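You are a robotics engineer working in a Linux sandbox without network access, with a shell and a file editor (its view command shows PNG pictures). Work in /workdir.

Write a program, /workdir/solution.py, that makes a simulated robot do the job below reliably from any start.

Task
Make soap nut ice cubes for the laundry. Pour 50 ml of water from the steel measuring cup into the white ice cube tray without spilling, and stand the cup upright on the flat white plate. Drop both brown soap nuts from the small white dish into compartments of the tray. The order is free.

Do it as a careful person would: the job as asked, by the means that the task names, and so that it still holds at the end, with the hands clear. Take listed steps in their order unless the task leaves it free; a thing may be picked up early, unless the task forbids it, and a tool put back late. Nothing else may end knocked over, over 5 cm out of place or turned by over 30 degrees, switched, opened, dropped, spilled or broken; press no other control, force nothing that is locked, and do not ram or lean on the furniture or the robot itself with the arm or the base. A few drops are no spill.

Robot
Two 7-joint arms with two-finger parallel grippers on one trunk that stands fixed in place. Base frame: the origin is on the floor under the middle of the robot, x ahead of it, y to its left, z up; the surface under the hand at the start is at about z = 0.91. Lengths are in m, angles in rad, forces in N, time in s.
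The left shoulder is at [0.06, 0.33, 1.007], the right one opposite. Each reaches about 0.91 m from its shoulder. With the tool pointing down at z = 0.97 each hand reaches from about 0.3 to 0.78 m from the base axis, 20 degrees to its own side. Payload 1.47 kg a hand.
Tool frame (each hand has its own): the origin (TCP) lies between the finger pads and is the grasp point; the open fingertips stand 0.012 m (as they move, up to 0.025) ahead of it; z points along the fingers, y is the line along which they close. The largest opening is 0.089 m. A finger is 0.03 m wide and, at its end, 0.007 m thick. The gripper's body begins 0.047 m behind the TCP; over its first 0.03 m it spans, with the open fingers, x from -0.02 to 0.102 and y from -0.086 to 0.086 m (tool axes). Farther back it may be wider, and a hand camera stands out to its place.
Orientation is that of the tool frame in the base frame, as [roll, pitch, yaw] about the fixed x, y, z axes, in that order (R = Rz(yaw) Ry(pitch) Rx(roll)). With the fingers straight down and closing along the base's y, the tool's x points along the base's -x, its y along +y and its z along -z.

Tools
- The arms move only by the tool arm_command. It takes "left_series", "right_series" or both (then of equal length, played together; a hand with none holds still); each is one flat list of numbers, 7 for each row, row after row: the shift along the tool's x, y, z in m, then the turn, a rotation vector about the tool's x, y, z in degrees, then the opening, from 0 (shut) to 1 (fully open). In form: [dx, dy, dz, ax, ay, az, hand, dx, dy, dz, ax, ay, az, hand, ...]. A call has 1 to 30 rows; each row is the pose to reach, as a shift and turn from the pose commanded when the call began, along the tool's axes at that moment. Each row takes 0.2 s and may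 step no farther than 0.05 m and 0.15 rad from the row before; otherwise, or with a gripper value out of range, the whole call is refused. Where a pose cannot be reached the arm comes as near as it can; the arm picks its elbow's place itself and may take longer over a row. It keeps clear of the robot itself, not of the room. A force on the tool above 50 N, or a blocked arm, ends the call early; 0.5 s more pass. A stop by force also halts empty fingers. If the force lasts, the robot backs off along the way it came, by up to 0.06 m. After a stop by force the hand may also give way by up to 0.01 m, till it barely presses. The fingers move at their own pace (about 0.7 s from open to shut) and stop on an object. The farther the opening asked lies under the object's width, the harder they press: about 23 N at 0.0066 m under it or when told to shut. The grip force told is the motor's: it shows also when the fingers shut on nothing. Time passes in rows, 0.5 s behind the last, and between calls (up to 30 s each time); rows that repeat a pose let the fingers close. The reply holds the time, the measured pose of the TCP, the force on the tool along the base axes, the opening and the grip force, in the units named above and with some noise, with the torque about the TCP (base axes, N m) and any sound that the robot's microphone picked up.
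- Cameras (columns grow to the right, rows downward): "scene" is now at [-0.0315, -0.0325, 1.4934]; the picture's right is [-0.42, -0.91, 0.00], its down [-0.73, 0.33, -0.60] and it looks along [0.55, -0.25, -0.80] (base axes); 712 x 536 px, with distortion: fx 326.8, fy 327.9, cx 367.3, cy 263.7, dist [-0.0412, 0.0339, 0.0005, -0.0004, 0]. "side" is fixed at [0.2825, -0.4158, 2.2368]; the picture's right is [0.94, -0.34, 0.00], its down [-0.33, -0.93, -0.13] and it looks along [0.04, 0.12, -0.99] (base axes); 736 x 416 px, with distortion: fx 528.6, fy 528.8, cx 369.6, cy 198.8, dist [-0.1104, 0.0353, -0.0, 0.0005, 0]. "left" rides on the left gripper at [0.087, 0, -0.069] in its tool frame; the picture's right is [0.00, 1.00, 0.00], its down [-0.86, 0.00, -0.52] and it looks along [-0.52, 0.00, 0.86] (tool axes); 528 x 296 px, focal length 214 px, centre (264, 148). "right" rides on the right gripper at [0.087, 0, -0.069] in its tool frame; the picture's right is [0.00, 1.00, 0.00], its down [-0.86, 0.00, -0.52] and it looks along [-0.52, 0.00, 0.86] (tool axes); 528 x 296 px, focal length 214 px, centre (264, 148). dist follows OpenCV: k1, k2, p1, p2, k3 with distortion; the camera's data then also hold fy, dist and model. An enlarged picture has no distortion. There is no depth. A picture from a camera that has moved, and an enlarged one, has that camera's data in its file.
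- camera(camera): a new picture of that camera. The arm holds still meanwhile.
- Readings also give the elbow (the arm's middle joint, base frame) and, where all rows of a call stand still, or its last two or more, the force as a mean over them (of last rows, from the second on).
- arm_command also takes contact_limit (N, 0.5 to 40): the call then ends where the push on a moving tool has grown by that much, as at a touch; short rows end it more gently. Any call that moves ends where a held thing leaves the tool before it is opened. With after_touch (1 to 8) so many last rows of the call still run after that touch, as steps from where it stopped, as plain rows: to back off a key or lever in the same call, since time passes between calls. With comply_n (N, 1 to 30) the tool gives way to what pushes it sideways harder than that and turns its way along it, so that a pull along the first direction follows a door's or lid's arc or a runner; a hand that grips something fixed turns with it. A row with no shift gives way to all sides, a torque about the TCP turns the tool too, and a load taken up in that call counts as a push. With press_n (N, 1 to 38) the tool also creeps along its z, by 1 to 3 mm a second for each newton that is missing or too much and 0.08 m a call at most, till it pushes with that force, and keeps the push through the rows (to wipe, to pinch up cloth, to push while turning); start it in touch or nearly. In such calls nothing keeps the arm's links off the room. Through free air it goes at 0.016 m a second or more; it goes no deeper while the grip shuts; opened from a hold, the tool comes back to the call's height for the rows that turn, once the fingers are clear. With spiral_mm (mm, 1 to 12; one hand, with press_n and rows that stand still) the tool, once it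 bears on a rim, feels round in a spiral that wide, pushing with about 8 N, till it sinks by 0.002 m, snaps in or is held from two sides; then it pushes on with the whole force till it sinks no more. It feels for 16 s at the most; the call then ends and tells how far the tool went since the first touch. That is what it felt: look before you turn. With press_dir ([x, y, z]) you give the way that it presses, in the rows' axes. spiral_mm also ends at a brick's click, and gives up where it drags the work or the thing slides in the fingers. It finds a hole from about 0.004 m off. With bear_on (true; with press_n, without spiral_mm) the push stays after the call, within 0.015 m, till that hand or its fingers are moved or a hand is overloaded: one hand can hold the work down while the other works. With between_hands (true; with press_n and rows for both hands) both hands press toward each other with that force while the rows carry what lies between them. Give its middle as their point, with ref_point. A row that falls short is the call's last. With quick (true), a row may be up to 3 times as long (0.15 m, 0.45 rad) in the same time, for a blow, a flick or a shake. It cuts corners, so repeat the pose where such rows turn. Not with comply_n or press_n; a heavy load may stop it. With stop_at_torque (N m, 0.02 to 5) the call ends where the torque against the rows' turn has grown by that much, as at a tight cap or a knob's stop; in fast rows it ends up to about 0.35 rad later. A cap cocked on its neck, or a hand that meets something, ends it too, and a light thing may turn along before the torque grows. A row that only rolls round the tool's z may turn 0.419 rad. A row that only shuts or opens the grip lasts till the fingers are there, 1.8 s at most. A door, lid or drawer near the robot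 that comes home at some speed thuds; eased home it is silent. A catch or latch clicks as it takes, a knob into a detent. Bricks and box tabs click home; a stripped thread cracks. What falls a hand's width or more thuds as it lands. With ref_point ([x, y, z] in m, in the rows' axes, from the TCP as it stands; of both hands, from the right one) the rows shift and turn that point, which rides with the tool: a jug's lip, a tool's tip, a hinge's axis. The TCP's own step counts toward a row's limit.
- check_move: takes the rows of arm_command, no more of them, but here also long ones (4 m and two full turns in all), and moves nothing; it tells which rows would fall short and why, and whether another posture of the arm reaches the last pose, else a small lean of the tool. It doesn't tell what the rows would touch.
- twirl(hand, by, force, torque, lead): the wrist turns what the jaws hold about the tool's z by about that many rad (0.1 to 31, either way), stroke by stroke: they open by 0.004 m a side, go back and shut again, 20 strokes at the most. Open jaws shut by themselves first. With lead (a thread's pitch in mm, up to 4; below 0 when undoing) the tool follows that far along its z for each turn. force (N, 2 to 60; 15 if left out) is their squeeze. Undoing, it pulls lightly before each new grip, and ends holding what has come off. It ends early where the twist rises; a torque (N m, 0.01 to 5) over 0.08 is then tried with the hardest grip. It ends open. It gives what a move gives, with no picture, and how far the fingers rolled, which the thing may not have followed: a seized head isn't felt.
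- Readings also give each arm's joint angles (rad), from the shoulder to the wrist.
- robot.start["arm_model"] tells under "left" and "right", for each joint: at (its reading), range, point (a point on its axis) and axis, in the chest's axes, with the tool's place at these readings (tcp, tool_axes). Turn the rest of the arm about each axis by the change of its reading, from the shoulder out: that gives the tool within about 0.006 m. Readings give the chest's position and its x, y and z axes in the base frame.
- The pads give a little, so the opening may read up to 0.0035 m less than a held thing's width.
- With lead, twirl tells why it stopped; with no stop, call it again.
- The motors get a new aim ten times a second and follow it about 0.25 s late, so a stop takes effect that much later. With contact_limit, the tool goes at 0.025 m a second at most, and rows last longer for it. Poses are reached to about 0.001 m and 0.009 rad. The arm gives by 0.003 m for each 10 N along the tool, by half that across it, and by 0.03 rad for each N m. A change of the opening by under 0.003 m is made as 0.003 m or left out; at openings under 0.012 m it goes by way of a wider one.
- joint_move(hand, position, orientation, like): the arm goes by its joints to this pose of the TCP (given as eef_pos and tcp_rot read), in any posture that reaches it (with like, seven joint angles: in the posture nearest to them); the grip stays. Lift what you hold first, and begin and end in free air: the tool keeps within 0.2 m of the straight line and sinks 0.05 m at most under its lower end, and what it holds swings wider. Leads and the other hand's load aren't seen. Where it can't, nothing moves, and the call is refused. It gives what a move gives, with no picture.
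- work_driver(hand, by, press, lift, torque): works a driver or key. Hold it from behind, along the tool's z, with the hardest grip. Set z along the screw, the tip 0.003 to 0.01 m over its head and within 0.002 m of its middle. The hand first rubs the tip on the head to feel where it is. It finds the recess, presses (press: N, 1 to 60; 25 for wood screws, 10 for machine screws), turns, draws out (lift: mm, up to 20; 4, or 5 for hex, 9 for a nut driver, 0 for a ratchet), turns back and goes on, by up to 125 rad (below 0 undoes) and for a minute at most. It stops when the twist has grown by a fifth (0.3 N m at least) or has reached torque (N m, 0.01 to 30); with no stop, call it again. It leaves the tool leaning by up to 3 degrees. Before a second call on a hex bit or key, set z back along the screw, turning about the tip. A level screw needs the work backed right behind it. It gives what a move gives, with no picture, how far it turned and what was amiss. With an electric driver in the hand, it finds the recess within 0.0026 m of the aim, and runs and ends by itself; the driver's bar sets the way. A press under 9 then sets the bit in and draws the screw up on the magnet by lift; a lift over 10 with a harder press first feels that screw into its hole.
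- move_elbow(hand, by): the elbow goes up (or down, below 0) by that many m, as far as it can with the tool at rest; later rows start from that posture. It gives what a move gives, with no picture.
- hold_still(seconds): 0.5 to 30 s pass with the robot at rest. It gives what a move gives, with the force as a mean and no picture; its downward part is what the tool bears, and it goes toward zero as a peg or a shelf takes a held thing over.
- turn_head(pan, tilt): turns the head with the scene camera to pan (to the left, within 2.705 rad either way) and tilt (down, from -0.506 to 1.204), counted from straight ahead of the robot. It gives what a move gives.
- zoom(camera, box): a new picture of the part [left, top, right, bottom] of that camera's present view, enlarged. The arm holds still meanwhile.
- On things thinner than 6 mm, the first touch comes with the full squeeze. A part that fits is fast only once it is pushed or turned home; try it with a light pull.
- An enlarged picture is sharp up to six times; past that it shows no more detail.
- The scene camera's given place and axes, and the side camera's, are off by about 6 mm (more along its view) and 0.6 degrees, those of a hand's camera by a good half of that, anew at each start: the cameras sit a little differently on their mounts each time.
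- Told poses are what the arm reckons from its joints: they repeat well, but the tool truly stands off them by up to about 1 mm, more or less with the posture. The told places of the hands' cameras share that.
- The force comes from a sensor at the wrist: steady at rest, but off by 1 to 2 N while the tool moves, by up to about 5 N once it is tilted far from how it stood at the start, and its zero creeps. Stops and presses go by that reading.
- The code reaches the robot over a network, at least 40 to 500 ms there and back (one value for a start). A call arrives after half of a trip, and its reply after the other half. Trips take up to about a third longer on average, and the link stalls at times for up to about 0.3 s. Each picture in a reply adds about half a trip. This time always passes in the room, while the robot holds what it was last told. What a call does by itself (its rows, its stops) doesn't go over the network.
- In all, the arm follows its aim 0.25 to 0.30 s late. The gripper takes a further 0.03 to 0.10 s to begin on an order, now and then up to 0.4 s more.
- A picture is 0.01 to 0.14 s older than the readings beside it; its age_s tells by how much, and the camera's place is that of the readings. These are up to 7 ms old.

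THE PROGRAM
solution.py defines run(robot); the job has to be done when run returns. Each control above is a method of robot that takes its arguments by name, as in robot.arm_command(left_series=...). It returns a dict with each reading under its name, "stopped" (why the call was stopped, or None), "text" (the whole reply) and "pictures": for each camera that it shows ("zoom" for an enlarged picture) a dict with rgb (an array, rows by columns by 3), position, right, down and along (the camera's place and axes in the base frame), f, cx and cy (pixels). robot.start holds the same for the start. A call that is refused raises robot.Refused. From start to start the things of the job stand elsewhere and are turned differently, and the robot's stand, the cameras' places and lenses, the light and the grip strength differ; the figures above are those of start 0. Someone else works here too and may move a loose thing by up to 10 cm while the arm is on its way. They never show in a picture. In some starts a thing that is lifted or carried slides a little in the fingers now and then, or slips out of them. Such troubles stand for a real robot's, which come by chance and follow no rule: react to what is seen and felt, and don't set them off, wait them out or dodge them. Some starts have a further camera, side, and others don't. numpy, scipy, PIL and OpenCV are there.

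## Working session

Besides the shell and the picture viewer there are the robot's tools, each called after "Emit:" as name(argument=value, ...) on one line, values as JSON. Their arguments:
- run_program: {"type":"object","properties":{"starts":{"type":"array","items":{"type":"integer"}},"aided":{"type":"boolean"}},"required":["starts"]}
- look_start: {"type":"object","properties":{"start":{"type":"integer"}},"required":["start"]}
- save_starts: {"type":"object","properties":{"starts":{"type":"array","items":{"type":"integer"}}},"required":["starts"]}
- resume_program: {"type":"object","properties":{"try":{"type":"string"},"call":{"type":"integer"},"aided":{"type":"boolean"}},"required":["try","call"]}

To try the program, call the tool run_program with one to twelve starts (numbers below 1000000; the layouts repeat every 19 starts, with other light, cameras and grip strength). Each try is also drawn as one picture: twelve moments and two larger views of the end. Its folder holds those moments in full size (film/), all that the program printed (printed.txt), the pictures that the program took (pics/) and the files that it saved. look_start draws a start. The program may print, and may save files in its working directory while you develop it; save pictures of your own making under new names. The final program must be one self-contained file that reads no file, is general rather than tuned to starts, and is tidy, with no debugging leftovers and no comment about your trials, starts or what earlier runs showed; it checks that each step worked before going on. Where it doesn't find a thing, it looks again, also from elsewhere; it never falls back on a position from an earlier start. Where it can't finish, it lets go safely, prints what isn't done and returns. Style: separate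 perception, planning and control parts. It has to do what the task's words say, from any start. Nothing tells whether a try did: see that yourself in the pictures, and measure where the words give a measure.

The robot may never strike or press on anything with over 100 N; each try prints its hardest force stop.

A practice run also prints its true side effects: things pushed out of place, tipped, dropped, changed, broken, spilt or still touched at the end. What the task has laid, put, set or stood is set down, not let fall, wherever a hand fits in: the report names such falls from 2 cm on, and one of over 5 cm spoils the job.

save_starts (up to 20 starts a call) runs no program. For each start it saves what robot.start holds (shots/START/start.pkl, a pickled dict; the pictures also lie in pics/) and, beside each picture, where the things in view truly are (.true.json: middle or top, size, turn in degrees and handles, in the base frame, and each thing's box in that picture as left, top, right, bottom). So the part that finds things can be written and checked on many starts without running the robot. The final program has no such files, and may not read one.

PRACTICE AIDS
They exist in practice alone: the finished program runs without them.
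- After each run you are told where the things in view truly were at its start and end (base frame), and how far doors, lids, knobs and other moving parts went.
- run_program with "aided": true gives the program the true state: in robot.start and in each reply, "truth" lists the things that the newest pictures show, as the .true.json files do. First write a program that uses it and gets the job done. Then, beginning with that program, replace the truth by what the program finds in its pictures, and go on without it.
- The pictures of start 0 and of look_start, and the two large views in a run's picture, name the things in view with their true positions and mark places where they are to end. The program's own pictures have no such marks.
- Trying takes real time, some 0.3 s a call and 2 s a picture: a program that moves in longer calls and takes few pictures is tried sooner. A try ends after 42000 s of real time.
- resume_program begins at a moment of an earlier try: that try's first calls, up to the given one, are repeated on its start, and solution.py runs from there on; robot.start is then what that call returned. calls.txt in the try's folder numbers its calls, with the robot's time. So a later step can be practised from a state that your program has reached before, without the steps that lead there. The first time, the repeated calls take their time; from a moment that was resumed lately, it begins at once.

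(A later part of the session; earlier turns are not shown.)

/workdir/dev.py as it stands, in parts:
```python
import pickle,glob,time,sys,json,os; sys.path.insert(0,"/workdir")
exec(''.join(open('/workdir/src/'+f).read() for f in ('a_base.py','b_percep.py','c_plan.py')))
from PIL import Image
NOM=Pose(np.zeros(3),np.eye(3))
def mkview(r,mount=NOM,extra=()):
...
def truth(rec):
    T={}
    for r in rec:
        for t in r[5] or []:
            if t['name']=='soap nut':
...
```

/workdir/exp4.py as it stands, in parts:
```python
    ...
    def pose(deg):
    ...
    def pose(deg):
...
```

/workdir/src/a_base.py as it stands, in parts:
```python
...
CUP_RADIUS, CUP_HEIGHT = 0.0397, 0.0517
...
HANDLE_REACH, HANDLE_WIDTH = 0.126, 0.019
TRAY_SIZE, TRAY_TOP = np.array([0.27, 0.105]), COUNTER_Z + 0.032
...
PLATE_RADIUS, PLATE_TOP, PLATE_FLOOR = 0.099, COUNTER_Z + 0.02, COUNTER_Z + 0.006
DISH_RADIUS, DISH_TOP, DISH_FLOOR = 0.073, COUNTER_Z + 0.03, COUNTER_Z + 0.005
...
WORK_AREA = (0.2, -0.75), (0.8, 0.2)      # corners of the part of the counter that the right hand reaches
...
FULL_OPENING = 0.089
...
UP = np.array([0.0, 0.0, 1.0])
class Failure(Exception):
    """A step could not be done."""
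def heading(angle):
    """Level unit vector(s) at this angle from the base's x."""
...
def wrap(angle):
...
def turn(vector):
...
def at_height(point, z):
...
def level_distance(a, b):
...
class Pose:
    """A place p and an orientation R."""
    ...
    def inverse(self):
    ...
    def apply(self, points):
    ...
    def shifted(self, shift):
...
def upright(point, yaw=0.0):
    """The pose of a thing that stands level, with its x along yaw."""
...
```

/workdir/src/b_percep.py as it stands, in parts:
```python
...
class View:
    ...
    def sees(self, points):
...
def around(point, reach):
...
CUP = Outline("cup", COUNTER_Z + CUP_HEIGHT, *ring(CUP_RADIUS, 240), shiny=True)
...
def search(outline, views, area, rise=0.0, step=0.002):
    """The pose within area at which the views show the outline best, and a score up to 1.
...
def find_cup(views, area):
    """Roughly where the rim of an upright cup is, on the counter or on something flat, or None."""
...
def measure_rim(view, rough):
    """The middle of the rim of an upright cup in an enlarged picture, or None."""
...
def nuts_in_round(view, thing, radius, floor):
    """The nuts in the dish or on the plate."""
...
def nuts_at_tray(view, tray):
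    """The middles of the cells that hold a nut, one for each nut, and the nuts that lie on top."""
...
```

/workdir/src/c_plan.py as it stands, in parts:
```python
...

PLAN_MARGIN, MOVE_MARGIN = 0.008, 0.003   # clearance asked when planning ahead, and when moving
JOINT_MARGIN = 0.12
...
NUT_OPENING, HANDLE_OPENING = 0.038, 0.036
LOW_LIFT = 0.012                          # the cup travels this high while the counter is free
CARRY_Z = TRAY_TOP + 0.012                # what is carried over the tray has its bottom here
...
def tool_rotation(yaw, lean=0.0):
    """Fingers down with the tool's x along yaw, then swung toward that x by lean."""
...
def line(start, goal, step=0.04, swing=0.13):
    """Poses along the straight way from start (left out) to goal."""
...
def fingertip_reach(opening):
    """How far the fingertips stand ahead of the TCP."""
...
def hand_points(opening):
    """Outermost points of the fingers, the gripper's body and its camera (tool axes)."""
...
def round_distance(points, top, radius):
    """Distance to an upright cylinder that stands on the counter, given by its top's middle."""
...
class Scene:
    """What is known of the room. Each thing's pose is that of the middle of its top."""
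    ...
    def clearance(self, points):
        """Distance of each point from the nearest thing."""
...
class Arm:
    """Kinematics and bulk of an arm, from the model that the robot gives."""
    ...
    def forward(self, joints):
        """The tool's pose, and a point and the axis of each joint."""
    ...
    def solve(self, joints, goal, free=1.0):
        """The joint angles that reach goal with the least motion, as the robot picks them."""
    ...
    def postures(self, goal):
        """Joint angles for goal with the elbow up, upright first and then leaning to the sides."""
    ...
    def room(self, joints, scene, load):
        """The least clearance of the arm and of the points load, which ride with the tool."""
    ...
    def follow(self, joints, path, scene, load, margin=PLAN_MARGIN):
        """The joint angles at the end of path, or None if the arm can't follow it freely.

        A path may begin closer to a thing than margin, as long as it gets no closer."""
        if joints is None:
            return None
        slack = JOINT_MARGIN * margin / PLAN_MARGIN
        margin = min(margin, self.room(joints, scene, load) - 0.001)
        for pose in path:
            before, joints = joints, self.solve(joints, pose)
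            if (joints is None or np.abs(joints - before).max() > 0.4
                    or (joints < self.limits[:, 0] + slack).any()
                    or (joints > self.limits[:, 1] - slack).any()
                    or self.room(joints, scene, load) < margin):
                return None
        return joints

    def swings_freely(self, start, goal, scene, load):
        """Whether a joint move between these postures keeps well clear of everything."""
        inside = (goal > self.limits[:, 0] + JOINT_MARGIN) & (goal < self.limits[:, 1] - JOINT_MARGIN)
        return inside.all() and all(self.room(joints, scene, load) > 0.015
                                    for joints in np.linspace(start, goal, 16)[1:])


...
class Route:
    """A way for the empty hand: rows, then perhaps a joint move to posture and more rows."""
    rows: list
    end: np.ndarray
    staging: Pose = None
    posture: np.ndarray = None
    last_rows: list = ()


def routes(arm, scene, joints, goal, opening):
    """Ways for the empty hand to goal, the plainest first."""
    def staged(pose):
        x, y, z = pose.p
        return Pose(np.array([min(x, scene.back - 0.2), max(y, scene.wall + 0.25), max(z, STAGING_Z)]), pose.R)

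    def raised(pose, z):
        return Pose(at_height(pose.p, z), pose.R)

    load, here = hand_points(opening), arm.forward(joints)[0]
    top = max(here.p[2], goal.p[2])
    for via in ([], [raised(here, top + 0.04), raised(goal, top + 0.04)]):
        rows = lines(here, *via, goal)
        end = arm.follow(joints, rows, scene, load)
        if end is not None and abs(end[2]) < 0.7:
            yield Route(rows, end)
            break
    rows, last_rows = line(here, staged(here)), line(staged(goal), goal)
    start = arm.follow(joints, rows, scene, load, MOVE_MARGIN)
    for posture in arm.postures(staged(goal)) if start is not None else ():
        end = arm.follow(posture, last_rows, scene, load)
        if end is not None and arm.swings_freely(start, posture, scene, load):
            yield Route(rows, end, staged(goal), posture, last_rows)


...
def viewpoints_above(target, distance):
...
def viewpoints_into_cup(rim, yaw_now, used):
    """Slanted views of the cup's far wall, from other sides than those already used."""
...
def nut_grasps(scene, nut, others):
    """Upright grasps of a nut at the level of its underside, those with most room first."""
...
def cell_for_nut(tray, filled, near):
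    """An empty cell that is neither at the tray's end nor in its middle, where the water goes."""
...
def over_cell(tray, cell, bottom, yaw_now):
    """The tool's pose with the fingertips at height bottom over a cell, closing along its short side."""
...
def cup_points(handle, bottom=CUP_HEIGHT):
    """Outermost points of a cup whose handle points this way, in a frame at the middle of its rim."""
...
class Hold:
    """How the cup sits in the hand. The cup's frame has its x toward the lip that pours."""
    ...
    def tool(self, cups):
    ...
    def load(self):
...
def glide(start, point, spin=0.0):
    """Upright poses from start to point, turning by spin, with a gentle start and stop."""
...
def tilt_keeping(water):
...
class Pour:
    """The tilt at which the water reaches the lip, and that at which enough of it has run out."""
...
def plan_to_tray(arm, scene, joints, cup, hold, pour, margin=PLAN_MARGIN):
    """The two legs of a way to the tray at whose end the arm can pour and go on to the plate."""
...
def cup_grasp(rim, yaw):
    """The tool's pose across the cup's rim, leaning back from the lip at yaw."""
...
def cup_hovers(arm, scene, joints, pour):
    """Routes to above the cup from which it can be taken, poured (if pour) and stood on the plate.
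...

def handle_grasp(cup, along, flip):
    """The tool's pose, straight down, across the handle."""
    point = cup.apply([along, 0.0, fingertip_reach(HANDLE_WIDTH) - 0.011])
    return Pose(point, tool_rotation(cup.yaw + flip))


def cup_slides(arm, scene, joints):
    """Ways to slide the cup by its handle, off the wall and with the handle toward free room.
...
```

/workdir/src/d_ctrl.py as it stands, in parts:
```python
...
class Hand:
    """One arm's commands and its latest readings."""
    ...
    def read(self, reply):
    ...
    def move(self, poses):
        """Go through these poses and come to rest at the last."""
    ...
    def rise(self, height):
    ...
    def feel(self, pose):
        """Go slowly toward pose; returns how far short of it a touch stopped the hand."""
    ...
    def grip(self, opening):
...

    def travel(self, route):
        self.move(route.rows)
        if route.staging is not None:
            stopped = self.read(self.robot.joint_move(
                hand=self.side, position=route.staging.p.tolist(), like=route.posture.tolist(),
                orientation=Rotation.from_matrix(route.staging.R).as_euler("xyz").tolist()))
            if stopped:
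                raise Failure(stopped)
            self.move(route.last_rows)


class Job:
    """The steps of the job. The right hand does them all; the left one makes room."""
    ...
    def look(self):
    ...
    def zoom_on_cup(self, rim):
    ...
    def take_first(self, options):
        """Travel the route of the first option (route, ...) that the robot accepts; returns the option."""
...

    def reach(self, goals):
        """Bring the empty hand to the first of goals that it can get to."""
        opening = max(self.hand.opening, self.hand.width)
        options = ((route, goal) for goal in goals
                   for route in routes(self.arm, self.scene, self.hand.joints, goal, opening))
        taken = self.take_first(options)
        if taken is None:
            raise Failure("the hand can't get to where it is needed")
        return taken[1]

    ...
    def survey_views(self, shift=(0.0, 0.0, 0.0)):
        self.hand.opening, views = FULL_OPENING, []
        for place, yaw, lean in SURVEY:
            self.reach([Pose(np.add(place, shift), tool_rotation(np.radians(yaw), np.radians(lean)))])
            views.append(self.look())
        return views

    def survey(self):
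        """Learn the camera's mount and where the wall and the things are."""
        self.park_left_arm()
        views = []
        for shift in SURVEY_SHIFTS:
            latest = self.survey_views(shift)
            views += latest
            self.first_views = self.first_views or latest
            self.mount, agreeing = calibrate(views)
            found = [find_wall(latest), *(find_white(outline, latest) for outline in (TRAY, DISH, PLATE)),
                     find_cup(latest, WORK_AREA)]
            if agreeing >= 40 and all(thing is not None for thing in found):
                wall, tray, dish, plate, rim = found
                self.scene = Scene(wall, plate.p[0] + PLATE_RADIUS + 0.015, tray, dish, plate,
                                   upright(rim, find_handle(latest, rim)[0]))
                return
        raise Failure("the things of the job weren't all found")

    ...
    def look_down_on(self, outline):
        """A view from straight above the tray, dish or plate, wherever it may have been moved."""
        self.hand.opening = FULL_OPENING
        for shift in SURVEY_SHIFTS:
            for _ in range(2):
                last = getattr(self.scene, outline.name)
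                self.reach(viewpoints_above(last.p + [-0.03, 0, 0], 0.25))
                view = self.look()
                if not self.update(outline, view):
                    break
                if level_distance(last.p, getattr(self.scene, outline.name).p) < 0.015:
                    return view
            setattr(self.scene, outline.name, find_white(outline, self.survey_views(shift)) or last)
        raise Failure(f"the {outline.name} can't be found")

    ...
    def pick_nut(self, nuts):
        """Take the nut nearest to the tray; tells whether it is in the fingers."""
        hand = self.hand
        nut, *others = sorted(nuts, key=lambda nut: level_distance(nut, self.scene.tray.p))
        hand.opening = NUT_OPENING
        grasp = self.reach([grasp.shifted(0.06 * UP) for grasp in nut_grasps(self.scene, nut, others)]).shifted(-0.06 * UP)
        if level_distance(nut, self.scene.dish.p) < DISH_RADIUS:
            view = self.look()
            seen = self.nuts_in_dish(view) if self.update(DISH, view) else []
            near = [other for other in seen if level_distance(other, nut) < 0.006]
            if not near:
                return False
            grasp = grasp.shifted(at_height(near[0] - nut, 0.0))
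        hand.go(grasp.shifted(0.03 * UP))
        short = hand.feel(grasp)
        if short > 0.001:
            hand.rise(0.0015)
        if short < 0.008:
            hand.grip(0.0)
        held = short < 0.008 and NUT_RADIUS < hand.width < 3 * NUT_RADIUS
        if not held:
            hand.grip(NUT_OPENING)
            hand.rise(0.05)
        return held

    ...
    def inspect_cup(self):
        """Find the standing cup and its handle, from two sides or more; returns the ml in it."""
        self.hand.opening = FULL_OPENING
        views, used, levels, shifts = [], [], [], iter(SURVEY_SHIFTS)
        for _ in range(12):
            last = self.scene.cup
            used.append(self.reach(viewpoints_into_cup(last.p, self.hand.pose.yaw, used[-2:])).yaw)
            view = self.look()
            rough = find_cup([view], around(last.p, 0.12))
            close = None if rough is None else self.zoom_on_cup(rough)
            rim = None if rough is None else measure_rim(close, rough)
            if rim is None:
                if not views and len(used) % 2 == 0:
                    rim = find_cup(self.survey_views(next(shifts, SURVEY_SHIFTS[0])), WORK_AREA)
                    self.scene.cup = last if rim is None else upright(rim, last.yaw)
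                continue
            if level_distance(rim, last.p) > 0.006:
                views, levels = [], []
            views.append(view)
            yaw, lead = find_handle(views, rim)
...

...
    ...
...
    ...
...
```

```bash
            self.scene.cup = upright(rim, yaw)
            if level_distance(rim, last.p) < 0.03:
                levels.append(water_in(close, rim))
            good = sorted(level for level in levels if level is not None)
            agreeing = [pair for pair in zip(good, good[1:]) if pair[1] - pair[0] < 3.0]
            if lead > 0.2 and agreeing:
                return float(np.mean(agreeing[0]))
        raise Failure("the cup can't be found standing upright, or its water can't be seen")

    def cup_unmoved(self):
        """From above the cup: take over its exact place, unless it has been moved since it was inspected."""
        last = self.scene.cup
        rim = measure_rim(self.zoom_on_cup(last.p), last.p)
        if rim is None or level_distance(rim, last.p) > 0.006:
            return False
        self.scene.cup = upright((rim + last.p) / 2, last.yaw)
        return True

    def slide_cup(self):
        """Slide the cup by its handle to where the hand has room to take it."""
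        hand = self.hand
        hand.opening = HANDLE_OPENING
        taken = self.take_first(cup_slides(self.arm, self.scene, hand.joints))
        if taken is None:
            raise Failure("there is no room to take the cup")
        _, along, flip, shift, spin = taken
        cup = self.scene.cup
        if hand.feel(handle_grasp(cup, along, flip)) < 0.004:
            hand.grip(HANDLE_WIDTH - 0.004)
            if abs(hand.width - HANDLE_WIDTH) < 0.0035:
                cups = glide(cup, cup.p + [0, shift, 0], spin)
                hand.move(Hold(hand.pose.inverse() * cup, 0.0).tool(cups))
                self.scene.cup = cups[-1]
            hand.grip(HANDLE_OPENING)
        hand.rise(0.05)

    def take_cup(self, yaw):
        """From above the cup: grasp it across its rim and lift it a little; tells whether that worked."""
        hand = self.hand
        if not self.cup_unmoved():
            return False
        standing = self.scene.cup
        cup, grasp = upright(standing.p, yaw), cup_grasp(standing.p, yaw)
        hand.go(grasp.shifted(0.045 * UP))
        if hand.feel(grasp) < 0.003:
            hand.grip(0.0)
            if abs(hand.width - 2 * CUP_RADIUS) < 0.006:
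                sits = hand.pose.inverse() * cup
                self.hold, self.scene.cup = Hold(Pose(sits.p * [1, 0, 1], sits.R), standing.yaw - yaw), None
                self.rim_bias = np.zeros(3)
                self.rim_bias = self.rim_shift()
                self.carry(glide(self.held_cup, self.held_cup.p + LOW_LIFT * UP))
                return True
            hand.grip(FULL_OPENING)
        hand.rise(0.06)
        return False

    def rim_shift(self):
        """How far the picture shows the held cup from where it is thought to be, in the cup's axes."""
        cup = self.held_cup
        circle = ring(CUP_RADIUS + 0.006, 24)[0]
        seen = find_held_cup(self.zoom(cup.apply(np.vstack([circle, circle - 0.03 * UP]))), cup)
        if abs(self.hand.width - 2 * CUP_RADIUS) > 0.012:
            raise Slipped("the cup has left the fingers")
        if seen is None:
            raise Failure("the cup can't be made out in the hand")
        return (cup.inverse() * seen).p * [1, 0, 1] - self.rim_bias

    def check_hold(self):
        """Allow for any slide of the cup; tells whether it is still deep enough in the fingers."""
        shift = self.rim_shift()
        if np.linalg.norm(shift) > 0.0025:
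            self.hold = replace(self.hold, cup=self.hold.cup * upright(shift))
        return self.hold.cup.p[2] < -0.003

    def carry(self, cups):
        self.hand.move(self.hold.tool(cups))

    def set_cup_down(self, floor):
        """Lower the cup till it stands on what is under it, at about this height, and let go."""
        for _ in range(3):
            cup = self.held_cup
            goal = upright(at_height(cup.p, floor + CUP_HEIGHT - 0.008), cup.yaw)
            if self.hand.feel(self.hold.tool([goal])[0]) < 0.013:
                break
            self.check_hold()
        self.release_cup()

    def release_cup(self):
        cup, handle = self.hand.pose * self.hold.cup, self.hold.handle
        self.hold, self.scene.cup = None, upright(at_height(cup.p, min(cup.p[2], PLATE_FLOOR + CUP_HEIGHT)), cup.yaw + handle)
        self.hand.grip(FULL_OPENING)
        self.hand.rise(0.06)

    def bring_cup_to_tray(self, pour):
        """Bring the lifted cup to the pouring place; if it slides too far, set it down instead."""
        scene, home = self.scene, self.held_cup
        floor = home.p[2] - CUP_HEIGHT - LOW_LIFT
        for _ in range(4):
            legs = self.check_hold() and plan_to_tray(self.arm, scene, self.hand.joints, self.held_cup,
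                                                      self.hold, pour, MOVE_MARGIN)
            if not legs:
                break
            low, high = legs
            if level_distance(low[-1].p, self.held_cup.p) > 0.005 or abs(wrap(low[-1].yaw - self.held_cup.yaw)) > 0.02:
                self.carry(low)
                home = low[-1]
                if not self.check_hold():
                    break
            self.carry(high)
            if not self.check_hold():
                break
            self.find_under_cup(TRAY)
            place = pouring_place(scene.tray, self.held_cup.yaw)
            if level_distance(place.p, self.held_cup.p) < 0.015:
                self.carry(glide(self.held_cup, place.p))
                return True
        self.return_cup(home, floor)
        return False

    def return_cup(self, home, floor):
        """Set the cup down at the last free place that it came by."""
        cup = self.held_cup
        if level_distance(cup.p, home.p) > 0.02:
            up = glide(cup, at_height(cup.p, CARRY_Z + CUP_HEIGHT))
            self.carry(up + glide(up[-1], at_height(home.p, up[-1].p[2]), wrap(home.yaw - cup.yaw)))
        self.set_cup_down(floor)

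    def find_under_cup(self, outline):
        """Update the place of the tray or the plate with the cup in hand, from higher up if need be."""
        cup = self.held_cup
        for rise in (0.0, 0.08, 0.18):
            if rise:
                self.carry(glide(self.held_cup, cup.p + rise * UP))
            if self.update(outline, self.look()):
                if rise:
                    self.carry(glide(self.held_cup, cup.p))
                return
        raise Failure(f"the {outline.name} can't be found")

    def tip_cup(self, pour):
        ready, stroke, back = pour.strokes(self.held_cup, self.hold)
        self.carry(ready)
        self.carry(stroke)
        self.carry(back)

    def stand_cup_on_plate(self):
        for _ in range(4):
            self.check_hold()
            cups = plan_to_plate(self.arm, self.scene, self.hand.joints, self.held_cup, self.hold, MOVE_MARGIN)
            if cups is None:
                raise Failure("there is no free way to the plate")
            self.carry(cups)
            self.check_hold()
            self.find_under_cup(PLATE)
            if level_distance(self.scene.plate.p, self.held_cup.p) < 0.012:
                return self.set_cup_down(PLATE_FLOOR)
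        raise Failure("the plate doesn't stay in its place")

    def cup_on_plate(self):
        cup = self.scene.cup
        if level_distance(cup.p, self.scene.plate.p) > PLATE_RADIUS:
            return False
        self.look_down_on(PLATE)
        return level_distance(cup.p, self.scene.plate.p) < 0.025

    def pour_water(self):
        """Pour and stand the cup on the plate, till the level in it shows that enough has run out."""
        before, pour, extra = None, None, 0.0
        for _ in range(12):
            water = self.inspect_cup()
            if before is not None:
                self.poured += before - water - SPLASH * min((before - water) / WATER_WANTED, 1.0)
                # A cup that kept too much has hung back in the fingers, and may do so again.
                extra = float(np.clip((pour.end - tilt_keeping(water)) / 2, 0.0, 0.04))
                before = None
            lack = WATER_WANTED - self.poured
            pour = None
            if lack > WATER_SLACK and water > 3.0:
                pour = Pour(tilt_keeping(water), tilt_keeping(water - lack * (1 + SPLASH / WATER_WANTED)) + extra)
            elif self.cup_on_plate():
                return
            taken = self.take_first(cup_hovers(self.arm, self.scene, self.hand.joints, pour))
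            try:
                if taken is None:
                    self.slide_cup()
                elif self.take_cup(taken[1]) and (pour is None or self.bring_cup_to_tray(pour)):
                    if pour:
                        before = water
                        self.tip_cup(pour)
                    self.stand_cup_on_plate()
                    self.hand.wait(2.0)
            except Slipped:
                self.let_go()
        raise Failure("the cup couldn't be poured and stood on the plate")

    # Ending

    def let_go(self):
        """Set down whatever is in the hand where it is, and take the hand up out of the way."""
        hand = self.hand
        if self.hold and hand.width < CUP_RADIUS:
            return self.release_cup()
        if self.hold:
            cup = hand.pose * self.hold.cup
            self.hand.move(line(hand.pose, self.hold.tool([upright(cup.p, cup.yaw)])[0], 0.02))
            return self.set_cup_down(COUNTER_Z)
        if hand.opening == 0.0 and hand.width > NUT_RADIUS:
            hand.feel(Pose(at_height(hand.pose.p, COUNTER_Z + fingertip_reach(0.0)), hand.pose.R))
        hand.grip(max(NUT_OPENING, hand.opening))
        hand.rise(0.05)

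    def clear_hand(self):
        place, yaw, lean = SURVEY[0]
        self.reach([Pose(np.array(place), tool_rotation(np.radians(yaw), np.radians(lean)))])


def run(robot):
    job = Job(robot)

    def attempt(step):
        """Returns what went wrong in a step, after letting go, or None."""
        try:
            step()
            return None
        except (Failure, robot.Refused) as trouble:
            try:
                job.let_go()
            except (Failure, robot.Refused):
                pass
            return str(trouble)

    trouble = attempt(job.survey) and attempt(job.survey)
    if trouble:
        print(f"Nothing is done: {trouble}.")
        return
    attempt(job.move_nuts)
    water_trouble = attempt(job.pour_water) and attempt(job.pour_water)
    nut_trouble = attempt(job.move_nuts)   # also checks that the nuts are still in their cells
    attempt(job.clear_hand)
    print(f"Soap nuts in the tray: {len(job.filled)}. Water poured: about {job.poured:.0f} ml.")
    if nut_trouble:
        print(f"Not done: dropping both soap nuts into the tray ({nut_trouble}).")
    if water_trouble:
        print(f"Not done: pouring {WATER_WANTED:.0f} ml and standing the cup on the plate ({water_trouble}).")
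    elif abs(job.poured - WATER_WANTED) > 2 * WATER_SLACK:
        print(f"Not done: the water in the tray is not {WATER_WANTED:.0f} ml.")
E
cat > build.sh <<'E'
#!/bin/bash
cat src/a_base.py src/b_percep.py src/c_plan.py src/d_ctrl.py "$@" > solution.py && python3 -c "import ast;ast.parse(open('solution.py').read())"
E
chmod +x build.sh; ./build.sh; wc solution.py; python3 - <<'E'
import pickle
st=pickle.load(open('/workdir/shots/0/start.pkl','rb')); print([k for k in st]); print(st['chest axes'])
E
```

```text
 1515  7879 69225 solution.py
['stopped', 'text', 'time', 'left_eef_pos', 'left_tcp_rot', 'left_wrist_force', 'left_wrist_torque', 'left_width', 'left_grip_force', 'left_joint angles', 'left_elbow', 'right_eef_pos', 'right_tcp_rot', 'right_wrist_force', 'right_wrist_torque', 'right_width', 'right_grip_force', 'right_joint angles', 'right_elbow', 'chest position', 'chest axes', 'head pan, tilt', 'pictures', 'arm_model']
[[1.0, -0.0002, 0.0], [0.0002, 1.0, 0.0], [0.0, 0.0, 1.0]]
```

```bash
cd /workdir
cat > /tmp/t6.py <<'E'
exec(open('/workdir/dev.py').read())
SURVEY = [((0.46, -0.25, 1.24), 0, 28), ((0.40, -0.33, 1.15), -75, 45), ((0.42, -0.22, 1.09), -20, 5), ((0.38, -0.28, 1.13), 70, 15)]
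def load_start(s):
    st=pickle.load(open(f'shots/{s}/start.pkl','rb')); th=[]
    for f in glob.glob(f'shots/{s}/pics/*.true.json'): th+=json.load(open(f))['things']
    T=truth([(0,0,0,0,0,th)]); arm=Arm(st['arm_model']['right'],upright(st['chest position']))
    sc=Scene(T['plate'].p[1]-0.327,T['plate'].p[0]+0.114,*[upright(at_height(T[k].p,z),T[k].yaw) for k,z in (('tray',TRAY_TOP),('dish',DISH_TOP),('plate',PLATE_TOP))],T['cup'])
    return st,T,arm,sc
def reach(arm,sc,q,goals,op=FULL_OPENING):
    for g in goals:
        for r in routes(arm,sc,q,g,op): log.append('J' if r.staging else '-'); return r.end,g
    raise Failure('no route')
if __name__=='__main__':
  for s in [int(a) for a in sys.argv[1:]] or [0,1,2,3,4,5,6,7,8,9,10,11,12,14,15,16,17,18]:
    st,T,arm,sc=load_start(s); q=np.array(st['right_joint angles']); log=[]; t0=time.time()
    try:
        for p,y,l in SURVEY: q,_=reach(arm,Scene(-0.55,0.66),q,[Pose(np.array(p),tool_rotation(np.radians(y),np.radians(l)))])
        log.append(' ')
        for nut in T['nuts'][:2]:
            for th in (sc.tray,sc.dish): q,_=reach(arm,sc,q,viewpoints_above(th.p+[-0.03,0,0],0.25))
            q,g=reach(arm,sc,q,[g.shifted(0.06*UP) for g in nut_grasps(sc,nut,[n for n in T['nuts'][:2] if n is not nut])],NUT_OPENING); log.append(f'{np.degrees(g.yaw):.0f}')
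            q=arm.follow(q,line(g,over_cell(sc.tray,cell_for_nut(sc.tray,[],g.p),CARRY_Z,g.yaw)),sc,hand_points(0.018),MOVE_MARGIN)
        q,_=reach(arm,sc,q,viewpoints_above(sc.tray.p+[-0.03,0,0],0.25))
        pour=Pour(tilt_keeping(85),tilt_keeping(25))
        for it in range(3):
            used=[]; log.append(' V')
            for k in range(2): q,g=reach(arm,sc,q,viewpoints_into_cup(sc.cup.p,arm.forward(q)[0].yaw,used)); used.append(g.yaw); log.append(f'{np.degrees(g.yaw):.0f}')
            o=next(cup_hovers(arm,sc,q,pour),None)
            if o:
                r,yaw=o; cup=upright(sc.cup.p,yaw); g=cup_grasp(cup.p,yaw); hold=Hold(g.inverse()*cup,sc.cup.yaw-yaw); q=arm.solve(r.end,g.shifted(LOW_LIFT*UP))
                low,high=plan_to_tray(arm,replace(sc,cup=None),q,cup.shifted(LOW_LIFT*UP),hold,pour,MOVE_MARGIN)
                log.append(f" | handle {np.degrees(sc.cup.yaw):.0f} lip {np.degrees(yaw):.0f}{'J' if r.staging else ''} pour {np.degrees(high[-1].yaw):.0f} rows {len(low)},{len(high)} low {level_distance(low[-1].p,cup.p):.2f}"); break
            o=next(cup_slides(arm,sc,q),None)
            if not o: log.append(' NO SLIDE'); break
            r,al,fl,sh,sp=o; log.append(f" slide {al} {fl:.0f} {sh:.3f} {np.degrees(sp):.0f}{'J' if r.staging else ''}")
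            sc.cup=upright(sc.cup.p+[0,sh,0],sc.cup.yaw+sp); q=r.end
            q=arm.follow(q,[handle_grasp(c,al,fl).shifted(0.05*UP) for c in glide(upright(sc.cup.p-[0,sh,0],sc.cup.yaw-sp),sc.cup.p,sp)],sc,hand_points(0.03),0.0)
    except Failure as e: log.append(str(e))
    print(s,''.join(log),f'{time.time()-t0:.0f}s')
E
python3 /tmp/t6.py; cat > /tmp/t7.py <<'E'
exec(open('/workdir/dev.py').read())
M={k:Pose(*v) for k,v in pickle.load(open('/tmp/mounts.pkl','rb')).items()}
for s,m in M.items():
    rec=pickle.load(open(f'runs/010_start{s}/rec.pkl','rb')); T=truth(rec); V=[mkview(r,m) for r in rec]
    tr=upright(at_height(T['tray'].p,TRAY_TOP),T['tray'].yaw); d=upright(at_height(T['dish'].p,DISH_TOP))
    n=nuts_in_round(V[4],d,DISH_RADIUS,DISH_FLOOR)
    print(s,[sum(map(len,nuts_at_tray(V[k],tr))) for k in (0,1,2,3,5)],[len(nuts_in_round(V[k],d,DISH_RADIUS,DISH_FLOOR)) for k in (0,3,4)],[min(((a-b)[:2]*1000 for b in T['nuts']),key=np.linalg.norm) for a in n],(find_cup(V[:3],WORK_AREA)-T['cup'].p)*1000,(find_cup([V[6]],around(T['cup'].p,.12))-T['cup'].p)*1000)
E
python3 /tmp/t7.py | sed 's/array//g'
```

```text
0 ---- -J-0J-J-30- V-0--40 slide 0.07 3 0.000 -120J V--20--60 | handle 170 lip 8 pour 0 rows 6,18 low 0.06 1s
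1 no route 0s
2 J--- --J0----30- VJ0-40 | handle -128 lip 34 pour 41 rows 6,17 low 0.06 0s
3 J--- -J-0----30- VJ60-100 slide 0.09 0 0.064 75 V-100-60 | handle 91 lip -89 pour -82 rows 7,21 low 0.08 1s
4 -J-J -J-0----30- VJ60-100 slide 0.09 0 0.055 0 V-120J160 | handle 120 lip -60J pour -45 rows 8,21 low 0.10 1s
5 J--- --J0----30- V-0J40 | handle -163 lip -1 pour 0 rows 9,18 low 0.12 0s
6 ---- -J-0----30- VJ20-60 | handle -7 lip -151J pour -134 rows 9,19 low 0.12 0s
7 -J-J -J-0----30- VJ60-100 slide 0.09 0 0.064 15 V-100-60 | handle 96 lip -84 pour -92 rows 11,21 low 0.15 1s
8 no route 0s
9 ---- J--0----30- V-0-40 | handle -148 lip 50J pour 54 rows 5,15 low 0.04 0s
10 J--- ---0-J--30- VJ60-100 slide 0.09 0 0.064 0J VJ140J-180 | handle 142 lip -38 pour -38 rows 11,20 low 0.15 1s
11 J--- --J0----30- V-0-40 | handle 171 lip -9 pour -3 rows 4,19 low 0.03 0s
12 -J-J -J-0JJ--30- VJ0--40 | handle -107 lip 37 pour 0 rows 11,17 low 0.06 0s
14 -J-J -J-0----30- VJ0-40 | handle 171 lip -9 pour -15 rows 9,19 low 0.11 0s
15 ---- ---0-J--30- V-0-40 | handle -129 lip 51J pour 45 rows 4,16 low 0.00 0s
16 no route 0s
17 J--- -J-0----30- V-0-40 NO SLIDE 1s
18 J--- -J-0J-J-30J V-0-40 | handle 93 lip -87 pour -99 rows 10,21 low 0.13 0s
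0 [0, 0, 0, 0, 0] [2, 2, 2] [([-0.1,  0.5]), ([-1.2,  0.3])] [-2.1 -0.9  0.7] [-2.  -2.   0.7]
3 [0, 0, 0, 0, 0] [2, 2, 2] [([ 1.4, -0.1]), ([ 0.6, -0.6])] [ 0.8 -0.   0.7] [ 0.  -2.   0.7]
7 [0, 0, 0, 0, 0] [2, 1, 2] [([1. , 1.2]), ([-0.2,  1. ])] [-1.2  2.   0.7] [0.  0.  0.7]
9 [0, 0, 0, 0, 0] [2, 2, 2] [([0.6, 1. ]), ([-0.5,  0.8])] [ 1.1 -2.1  0.7] [-2.   6.   6.7]
10 [0, 0, 0, 0, 0] [2, 1, 2] [([-0.2,  0.7]), ([-0.9,  0.1])] [-3.3 -0.2  0.7] [-4.   0.   0.7]
14 [0, 0, 0, 0, 0] [2, 2, 2] [([ 0.7, -0.5]), ([0.5, 0.4])] [1.  5.8 6.7] [0.  4.  6.7]
17 [0, 0, 0, 0, 0] [2, 2, 2] [([0.7, 0.7]), ([-0.3,  0.6])] [ 0.3 -0.8  0.7] [0.  0.  0.7]
23 [0, 0, 0, 0, 0] [2, 2, 2] [([0.7, 0.1]), ([-0.4, -0.1])] [-1.7 -1.3  0.7] [-2.  -2.   0.7]
```

```bash
cd /workdir; python3 - <<'E'
s=open('src/c_plan.py').read()
s=s.replace('''        A path may begin closer to a thing than margin, as long as it gets no closer."""''','''        A path may begin too close to a thing or to a joint's limit, as long as it gets no closer."""''')
s=s.replace('''        margin = min(margin, self.room(joints, scene, load) - 0.001)
''','''        low = np.minimum(self.limits[:, 0] + slack, joints - 0.005)
        high = np.maximum(self.limits[:, 1] - slack, joints + 0.005)
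        margin = min(margin, self.room(joints, scene, load) - 0.001)
''').replace('''                    or (joints < self.limits[:, 0] + slack).any()
                    or (joints > self.limits[:, 1] - slack).any()
''','''                    or (joints < low).any() or (joints > high).any()
''')
s=s.replace('''    rows, last_rows = line(here, staged(here)), line(staged(goal), goal)
    start = arm.follow(joints, rows, scene, load, MOVE_MARGIN)
    for posture in arm.postures(staged(goal)) if start is not None else ():
        end = arm.follow(posture, last_rows, scene, load)
        if end is not None and arm.swings_freely(start, posture, scene, load):
            yield Route(rows, end, staged(goal), posture, last_rows)
''','''    for spin in (0.0, -0.5 * np.sign(joints[6])):   # a spin may keep the last joint off its limit
        rows = line(here, Pose(staged(here).p, here.R @ turn([0.0, 0.0, spin])))
        start = arm.follow(joints, rows, scene, load, MOVE_MARGIN)
        if start is not None:
            break
    else:
        return
    last_rows = line(staged(goal), goal)
    for posture in arm.postures(staged(goal)):
        end = arm.follow(posture, last_rows, scene, load)
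        if end is not None and arm.swings_freely(start, posture, scene, load):
            yield Route(rows, end, staged(goal), posture, last_rows)
''')
a=s.index("def handle_grasp(")
s=s[:a]+'''def handle_grasps(cup):
    """The tool's poses across the handle, with the fingertips a little below it."""
    for lean, along, flip in product((0.0, 0.45), (0.09, 0.07, 0.105), (0.0, np.pi)):
        R = tool_rotation(cup.yaw + flip, lean)
        yield Pose(cup.apply([along, 0.0, 0.0]) - R[:, 2] * (fingertip_reach(HANDLE_WIDTH) - 0.011), R)


def cup_slides(arm, scene, joints):
    """Ways to slide the cup by its handle, off the wall and with the handle toward free room.

    Gives the route to above the handle, the grasp, and the cup's poses."""
    cup, others = scene.cup, replace(scene, cup=None, plate=None)
    wanted = max(scene.wall + 0.11 - cup.p[1], 0.0)

    def cost(move):
        shift, spin = move
        return (3 * max(abs(wrap(cup.yaw + spin - 0.75 * np.pi)) - np.pi / 4, 0) + abs(spin) / 2
                + 30 * abs(shift - wanted))

    moves = [move for move in product({wanted, wanted / 2, wanted + 0.03}, np.radians(np.arange(-135, 136, 15)))
             if move[0] > 0.015 or abs(move[1]) > 0.5]
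    approaches = []
    for grasp in handle_grasps(cup):
        hover = grasp.shifted(0.05 * UP)
        for route in routes(arm, scene, joints, hover, HANDLE_OPENING):
            held = arm.follow(route.end, line(hover, grasp), others, hand_points(HANDLE_OPENING))
            approaches.append((route, grasp, held))
    for shift, spin in sorted(moves, key=cost):
        cups = glide(cup, cup.p + [0, shift, 0], spin)
        if shift and any(round_distance(cups[-1].p[None] - 0.04 * UP, thing.p, radius)[0] < CUP_RADIUS
                         for thing, radius in ((scene.plate, PLATE_RADIUS),)):
            continue
        for route, grasp, held in approaches:
            hold = Hold(grasp.inverse() * cup, 0.0)
            load = np.vstack([hand_points(HANDLE_OPENING), hold.cup.apply(cup_points(0.0, CUP_HEIGHT - 0.015))])
            if arm.follow(held, hold.tool(cups), others, load) is not None:
                yield route, grasp, cups
'''
s=s.replace('''        if shift and any(round_distance(cups[-1].p[None] - 0.04 * UP, thing.p, radius)[0] < CUP_RADIUS
                         for thing, radius in ((scene.plate, PLATE_RADIUS),)):
            continue
''','''        if shift and level_distance(cups[-1].p, scene.plate.p) < PLATE_RADIUS + CUP_RADIUS + PLAN_MARGIN:
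            continue
''')
open('src/c_plan.py','w').write(s)
s=open('src/d_ctrl.py').read()
s=s.replace('''        _, along, flip, shift, spin = taken
        cup = self.scene.cup
        if hand.feel(handle_grasp(cup, along, flip)) < 0.004:
''','''        _, grasp, cups = taken
        if hand.feel(grasp) < 0.004:
''').replace('''                cups = glide(cup, cup.p + [0, shift, 0], spin)
                hand.move(Hold(hand.pose.inverse() * cup, 0.0).tool(cups))
''','''                hand.move(Hold(hand.pose.inverse() * self.scene.cup, 0.0).tool(cups))
''')
open('src/d_ctrl.py','w').write(s)
s=open('/tmp/t6.py').read()
a=s.index("            r,al,fl"); b=s.index("    except Failure")
s=s[:a]+'''            r,g,cups=o; log.append(f" slide {level_distance(cups[-1].p,sc.cup.p):.3f} {np.degrees(wrap(cups[-1].yaw-sc.cup.yaw)):.0f}{'J' if r.staging else ''} lean {np.degrees(np.arccos(-g.R[2,2])):.0f}")
            q=r.end
            for t in Hold(g.inverse()*sc.cup,0).tool(cups): q=arm.solve(q,t.shifted(0.05*UP))
            sc.cup=cups[-1]
'''+s[b:]
s=s.replace("log=[]; t0=time.time()","""log=[]; t0=time.time()
    while os.environ.get('FUZZ'):
        c=upright(T['cup'].p+heading(rng.uniform(0,7))*rng.uniform(0.02,0.1),T['cup'].yaw+rng.uniform(-.6,.6))
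        if replace(sc,cup=None).clearance(np.vstack([c.apply(cup_points(0,0.04))])).min()>0.004 and c.p[0]>sc.plate.p[0]-0.31: sc.cup=c; log.append(f'{c.p[0]:.2f},{c.p[1]-sc.wall:.3f},{np.degrees(c.yaw):.0f} '); break""")
s=s.replace("if __name__","rng=np.random.default_rng(int(os.environ.get('FUZZ',0)))\nif __name__")
open('/tmp/t6.py','w').write(s)
E
python3 /tmp/t6.py 0 1 3 8 16 17; for k in 1 2 3 4 5 6; do FUZZ=$k python3 /tmp/t6.py; done > /tmp/fuzz.txt 2>&1; grep -vc pour /tmp/fuzz.txt;  grep -v pour /tmp/fuzz.txt; grep -c slide /tmp/fuzz.txt; awk '{print $NF}' /tmp/fuzz.txt | sort -n | tail -2
```

```text
0 ---- -J-0J-J-30- V-0--40 slide 0.000 -120J lean 0 V--20--60 | handle 170 lip 8 pour 0 rows 6,18 low 0.06 1s
1 no route 0s
3 J--- -J-0----30- VJ60-100 slide 0.064 75 lean 0 V-100-60 | handle 91 lip -89 pour -82 rows 7,21 low 0.08 1s
8 no route 0s
16 no route 0s
17 J--- -J-0----30- V-0-40 slide 0.000 135J lean 26 V-100-140 | handle 97 lip -83J pour -84 rows 4,20 low 0.02 1s
22
1 0.33,0.159,160 no route 0s
8 0.38,0.210,-17 no route 0s
16 0.45,0.127,-167 no route 0s
1 0.39,0.121,159 no route 0s
2 0.37,0.086,-152 J--- --J0----30- VJ20-60 NO SLIDE 1s
8 0.35,0.138,-62 no route 0s
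12 0.34,0.096,-138 -J-J -J-0JJ--30- VJ0-40 NO SLIDE 0s
16 0.42,0.046,148 no route 0s
1 0.37,0.075,169 no route 0s
8 0.36,0.188,-32 no route 0s
16 0.45,0.144,146 no route 0s
1 0.41,0.076,-160 no route 0s
8 0.36,0.158,-50 no route 0s
16 0.39,0.106,177 no route 0s
1 0.37,0.104,143 no route 0s
3 0.39,0.056,-12 J--- -J-0----30- VJ60-100 NO SLIDE 1s
8 0.41,0.209,-26 no route 0s
16 0.46,0.064,151 no route 0s
1 0.41,0.081,154 no route 0s
8 0.30,0.110,-35 no route 0s
15 0.48,0.130,-103 ---- ---0-J--30- VJ0-40 NO SLIDE 0s
16 0.42,0.149,152 no route 0s
15
1s
1s
```

```bash
cd /workdir; cat > /tmp/t8.py <<'E'
exec(open('/tmp/t6.py').read().split("rng=")[0])
np.set_printoptions(precision=2)
for s in (1,8,16):
    st,T,arm,sc=load_start(s); q=np.array(st['right_joint angles']); print(s,q)
    g=Pose(np.array(SURVEY[0][0]),tool_rotation(0,np.radians(28))); sc=Scene(-0.55,0.66); load=hand_points(0.089)
    for p in arm.postures(g): print('  ',p,np.array([arm.room(j,sc,load) for j in np.linspace(q,p,8)]))
E
python3 /tmp/t8.py
```

```text
1 [ 1.13 -0.86 -0.28  1.68 -0.28  2.29 -2.39]
   [ 0.26 -0.51  0.    1.91 -0.13  1.27  0.27] [-0.08 -0.05 -0.02 -0.    0.02  0.05  0.07  0.08]
   [-0.58 -0.63  0.5   1.9   0.34  1.32 -0.1 ] [-0.08 -0.04  0.    0.05  0.1   0.14  0.15  0.13]
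   [ 1.13 -0.63 -0.5   1.87 -0.58  1.43  0.62] [-0.08 -0.07 -0.06 -0.06 -0.05 -0.04 -0.03 -0.02]
8 [ 1.14 -0.82 -0.36  1.84 -0.29  2.07 -2.4 ]
   [ 0.26 -0.51  0.    1.91 -0.13  1.27  0.27] [-0.07 -0.04 -0.02  0.    0.02  0.05  0.07  0.08]
   [-0.58 -0.63  0.5   1.9   0.34  1.32 -0.1 ] [-0.07 -0.03  0.01  0.05  0.09  0.14  0.15  0.13]
   [ 1.13 -0.63 -0.5   1.87 -0.58  1.43  0.62] [-0.07 -0.06 -0.05 -0.05 -0.04 -0.03 -0.03 -0.02]
16 [ 1.14 -0.8  -0.36  1.81 -0.29  2.08 -2.4 ]
   [ 0.26 -0.51  0.    1.91 -0.13  1.27  0.27] [-0.06 -0.04 -0.02  0.    0.03  0.05  0.07  0.08]
   [-0.58 -0.63  0.5   1.9   0.34  1.32 -0.1 ] [-0.06 -0.03  0.01  0.05  0.09  0.14  0.15  0.13]
   [ 1.13 -0.63 -0.5   1.87 -0.58  1.43  0.62] [-0.06 -0.06 -0.05 -0.04 -0.04 -0.03 -0.03 -0.02]
```

```bash
cd /workdir; python3 - <<'E'
s=open('src/c_plan.py').read()
s=s.replace('''        return inside.all() and all(self.room(joints, scene, load) > 0.015
                                    for joints in np.linspace(start, goal, 16)[1:])''','''        rooms = [self.room(joints, scene, load) for joints in np.linspace(start, goal, 16)]
        return inside.all() and min(rooms) > min(0.015, rooms[0] - 0.002) and rooms[-1] > 0.015''')
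a=s.index("def handle_grasps("); b=s.index("def cup_slides(")
s=s[:a]+'''def sliding_grasps(cup):
    """Grasps by which to slide the cup: across the handle, else across the rim from the other side.

    Gives the tool's pose, its opening before the grasp and the width that it then holds."""
    for lean, along, flip in product((0.0, 0.45), (0.09, 0.07, 0.105), (0.0, np.pi)):
        R = tool_rotation(cup.yaw + flip, lean)
        point = cup.apply([along, 0.0, 0.0]) - R[:, 2] * (fingertip_reach(HANDLE_WIDTH) - 0.011)
        yield Pose(point, R), HANDLE_OPENING, HANDLE_WIDTH
    for offset in np.radians([0, 25, -25, 50, -50]):
        yield (Pose(cup.p - 0.01 * UP, tool_rotation(cup.yaw + offset, np.radians(48))),
               FULL_OPENING, 2 * CUP_RADIUS - 0.002)


'''+s[b:]
a=s.index('    """Ways to slide the cup by its handle')
s=s[:a]+'''    """Ways to slide the cup off the wall and with its handle toward free room.

    Gives the route to above the grasp, the grasp as sliding_grasps gives it, and the cup's poses."""
    cup, others = scene.cup, replace(scene, cup=None, plate=None)
    wanted = max(scene.wall + 0.11 - cup.p[1], 0.0)

    def cost(move):
        shift, spin = move
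        return (3 * max(abs(wrap(cup.yaw + spin - 0.75 * np.pi)) - np.pi / 4, 0) + abs(spin) / 2
                + 30 * abs(shift - wanted))

    moves = [(shift, spin) for shift in (wanted, wanted / 2, wanted + 0.04)
             for spin in np.radians(np.arange(-135, 136, 15))
             if (shift > 0.015 or abs(spin) > 0.5)
             and (not shift or level_distance(cup.p + [0, shift, 0], scene.plate.p) > PLATE_RADIUS + CUP_RADIUS)]
    approaches = []
    for grasp in sliding_grasps(cup):
        tool, opening, _ = grasp
        hover = tool.shifted(0.06 * UP)
        for route in routes(arm, scene, joints, hover, opening):
            approaches.append((route, grasp, arm.follow(route.end, line(hover, tool), others, hand_points(opening))))
    for shift, spin in sorted(moves, key=cost):
        cups = glide(cup, cup.p + [0, shift, 0], spin)
        for route, grasp, held in approaches:
            hold = Hold(grasp[0].inverse() * cup, 0.0)
            load = np.vstack([hand_points(grasp[1]), hold.cup.apply(cup_points(0.0, CUP_HEIGHT - 0.015))])
            if arm.follow(held, hold.tool(cups), others, load) is not None:
                yield route, grasp, cups
'''
s=s.replace("PLAN_MARGIN, MOVE_MARGIN = 0.008, 0.003","PLAN_MARGIN, MOVE_MARGIN = 0.007, 0.003")
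s=s.replace('''    rows: list
    end: np.ndarray
''','''    opening: float
    rows: list
    end: np.ndarray
''').replace("Route(rows, end)","Route(opening, rows, end)").replace("Route(rows, end, staged","Route(opening, rows, end, staged")
open('src/c_plan.py','w').write(s)
s=open('src/d_ctrl.py').read()
a=s.index("    def slide_cup("); b=s.index("    def take_cup(")
s=s[:a]+'''    def slide_cup(self):
        """Slide the cup over the counter to where the hand has room to take it."""
        hand = self.hand
        taken = self.take_first(cup_slides(self.arm, self.scene, hand.joints))
        if taken is None:
            raise Failure("there is no room to take the cup")
        _, (grasp, opening, width), cups = taken
        if not self.cup_unmoved():
            return
        if hand.feel(grasp) < 0.004:
            hand.grip(width - 0.005)
            if abs(hand.width - width) < 0.004:
                hand.move(Hold(hand.pose.inverse() * self.scene.cup, 0.0).tool(cups))
                self.scene.cup = cups[-1]
            hand.grip(opening)
        hand.rise(0.06)

'''+s[b:]
s=s.replace('''    def travel(self, route):
        self.move(route.rows)''','''    def travel(self, route):
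        self.opening = route.opening
        self.move(route.rows)''')
s=s.replace('''    def reach(self, goals):
        """Bring the empty hand to the first of goals that it can get to."""
        opening = max(self.hand.opening, self.hand.width)
''','''    def reach(self, goals, opening=FULL_OPENING):
        """Bring the empty hand to the first of goals that it can get to."""
''')
s=s.replace("self.hand.opening, views = FULL_OPENING, []","views = []").replace("        self.hand.opening = FULL_OPENING\n","")
s=s.replace('''        hand.opening = NUT_OPENING
        grasp = self.reach([grasp.shifted(0.06 * UP) for grasp in nut_grasps(self.scene, nut, others)]).shifted(-0.06 * UP)
''','''        hovers = [grasp.shifted(0.06 * UP) for grasp in nut_grasps(self.scene, nut, others)]
        grasp = self.reach(hovers, NUT_OPENING).shifted(-0.06 * UP)
''')
s=s.replace('''        """From above the cup: take over its exact place, unless it has been moved since it was inspected."""
        last = self.scene.cup
        rim = measure_rim(self.zoom_on_cup(last.p), last.p)
        if rim is None or level_distance(rim, last.p) > 0.006:
            return False
        self.scene.cup = upright((rim + last.p) / 2, last.yaw)
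        return True
''','''        """From close to the cup: whether it still stands where it was inspected."""
        view, last = self.look(), self.scene.cup
        if view.sees(last.apply(CUP.points)[None]).mean() < 0.5:
            return True   # out of sight from here, but the hand feels its way
        return search(CUP, [view], around(last.p, 0.005), last.p[2] - CUP.top)[1] > 0.35
''')
s=s.replace('''            good = sorted(level''','''            rims.append(rim)
            self.scene.cup = upright(np.mean(rims, axis=0), yaw)
            good = sorted(level''').replace("            self.scene.cup = upright(rim, yaw)\n","").replace("views, levels = [], []\n","views, rims, levels = [], [], []\n").replace("views, used, levels, shifts = [], [], [], iter","views, rims, levels, used, shifts = [], [], [], [], iter")
open('src/d_ctrl.py','w').write(s)
s=open('/tmp/t6.py').read()
s=s.replace("r,g,cups=o;","r,(g,_,_),cups=o;")
open('/tmp/t6.py','w').write(s)
E
for k in 1 2 3 4 5 6 7 8 9 10; do FUZZ=$k python3 /tmp/t6.py; done > /tmp/fuzz.txt 2>&1; grep -v pour /tmp/fuzz.txt; grep -c slide /tmp/fuzz.txt; grep "lean 48" /tmp/fuzz.txt | cut -c1-170; python3 /tmp/t6.py | grep -vc pour
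cat > src/z_log.py <<'E'


def _fmt(x):
    if isinstance(x, Pose): return f"({x.p[0]:.4f},{x.p[1]:.4f},{x.p[2]:.4f}|{np.degrees(x.yaw):.0f})"
    if isinstance(x, np.ndarray): return str(np.round(x, 4).tolist())
    if isinstance(x, (float, np.floating)): return f"{x:.4f}"
    if isinstance(x, Pour): return f"Pour({np.degrees(x.onset):.1f},{np.degrees(x.end):.1f})"
    if isinstance(x, Outline): return x.name
    if isinstance(x, (list, tuple)): return "[" + ",".join(_fmt(y) for y in x[:4]) + "]"
    if isinstance(x, (View, Route, Job, Hand)): return ""
    return str(x)[:60]


_LOG, _N = [], [0]
def _wrap(owner, name, args=True):
    f = owner[name] if isinstance(owner, dict) else getattr(owner, name)
    def g(*a, **k):
        try:
            r = f(*a, **k)
        except Exception as e:
            _LOG.append(f"{name} RAISED {type(e).__name__} {e}"); raise
        _LOG.append(f"{name}({' '.join(_fmt(x) for x in a).strip() if args else ''}) {_fmt(r) if r is not None else ''}")
        return r
    if isinstance(owner, dict): owner[name] = g
    else: setattr(owner, name, g)
for _n in ("calibrate", "find_wall", "find_cup", "measure_rim", "find_handle", "water_in", "nuts_at_tray", "nuts_in_round", "new_spot"):
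    _wrap(globals(), _n, False)
for _n in ("survey", "pick_nut", "drop_nut", "move_nuts", "inspect_cup", "cup_unmoved", "slide_cup", "take_cup", "rim_shift", "set_cup_down",
           "bring_cup_to_tray", "tip_cup", "stand_cup_on_plate", "cup_on_plate", "pour_water", "let_go", "return_cup"):
    _wrap(Job, _n)
_wrap(Hand, "feel")
_upd = Job.update
def _update(self, o, v):
    r = _upd(self, o, v); _LOG.append(f"update {o.name} {r} {_fmt(getattr(self.scene, o.name))}"); return r
Job.update = _update
_grip = Hand.grip
def _g(self, o):
    _grip(self, o); _LOG.append(f"grip {o:.3f} -> {self.width:.4f} at {_fmt(self.pose)}")
Hand.grip = _g
_run = run
def run(robot):
    try:
        _run(robot)
    finally:
        open("log.txt", "w").write("\n".join(_LOG) + "\n")
E
./build.sh src/z_log.py
```

```text
36
2 0.37,0.086,-152 J--- --J0----30- VJ20-60 slide 0.024 -30J lean 48 V--180J140 | handle 178 lip -2 pour 41 rows 12,16 low 0.10 1s
8 0.35,0.138,-62 J--- ---0--J-30- V-0--40 slide 0.000 -120 lean 48 V--180--140 | handle 178 lip -2 pour 0 rows 7,17 low 0.08 1s
12 0.34,0.096,-138 -J-J -J-0JJ--30- VJ0-40 slide 0.014 -45J lean 48 VJ-180J140 | handle 177 lip -3 pour 0 rows 9,17 low 0.11 1s
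1 0.41,0.076,-160 J--- -J-0JJ--30J V-40-80 slide 0.034 -30J lean 48 V--160J160 | handle 170 lip -10 pour -8 rows 3,24 low 0.00 1s
3 0.39,0.056,-12 J--- -J-0----30- VJ60-100 slide 0.054 60J lean 48 VJ0-40 | handle 48 lip -132 pour -127 rows 8,19 low 0.09 1s
15 0.48,0.130,-103 ---- ---0-J--30- VJ0-40 slide 0.000 -75J lean 48 V--180J140 | handle -178 lip 2 pour 0 rows 8,18 low 0.09 1s
16 0.38,0.065,-162 J--- -J-0----30- VJ40-80 slide 0.045 -30J lean 48 V--160J160 | handle 168 lip -12 pour 7 rows 7,17 low 0.08 1s
12 0.34,0.137,-88 -J-J -J-0JJ--30- VJ0--40 slide 0.000 -90J lean 48 VJ-180J140 | handle -178 lip 2 pour 0 rows 7,17 low 0.08 1s
17 0.41,0.135,-57 J--- -J-0----30- V-0-40 slide 0.000 -135J lean 48 VJ160-120 | handle 168 lip -12 pour 6 rows 7,18 low 0.02 1s
0
```

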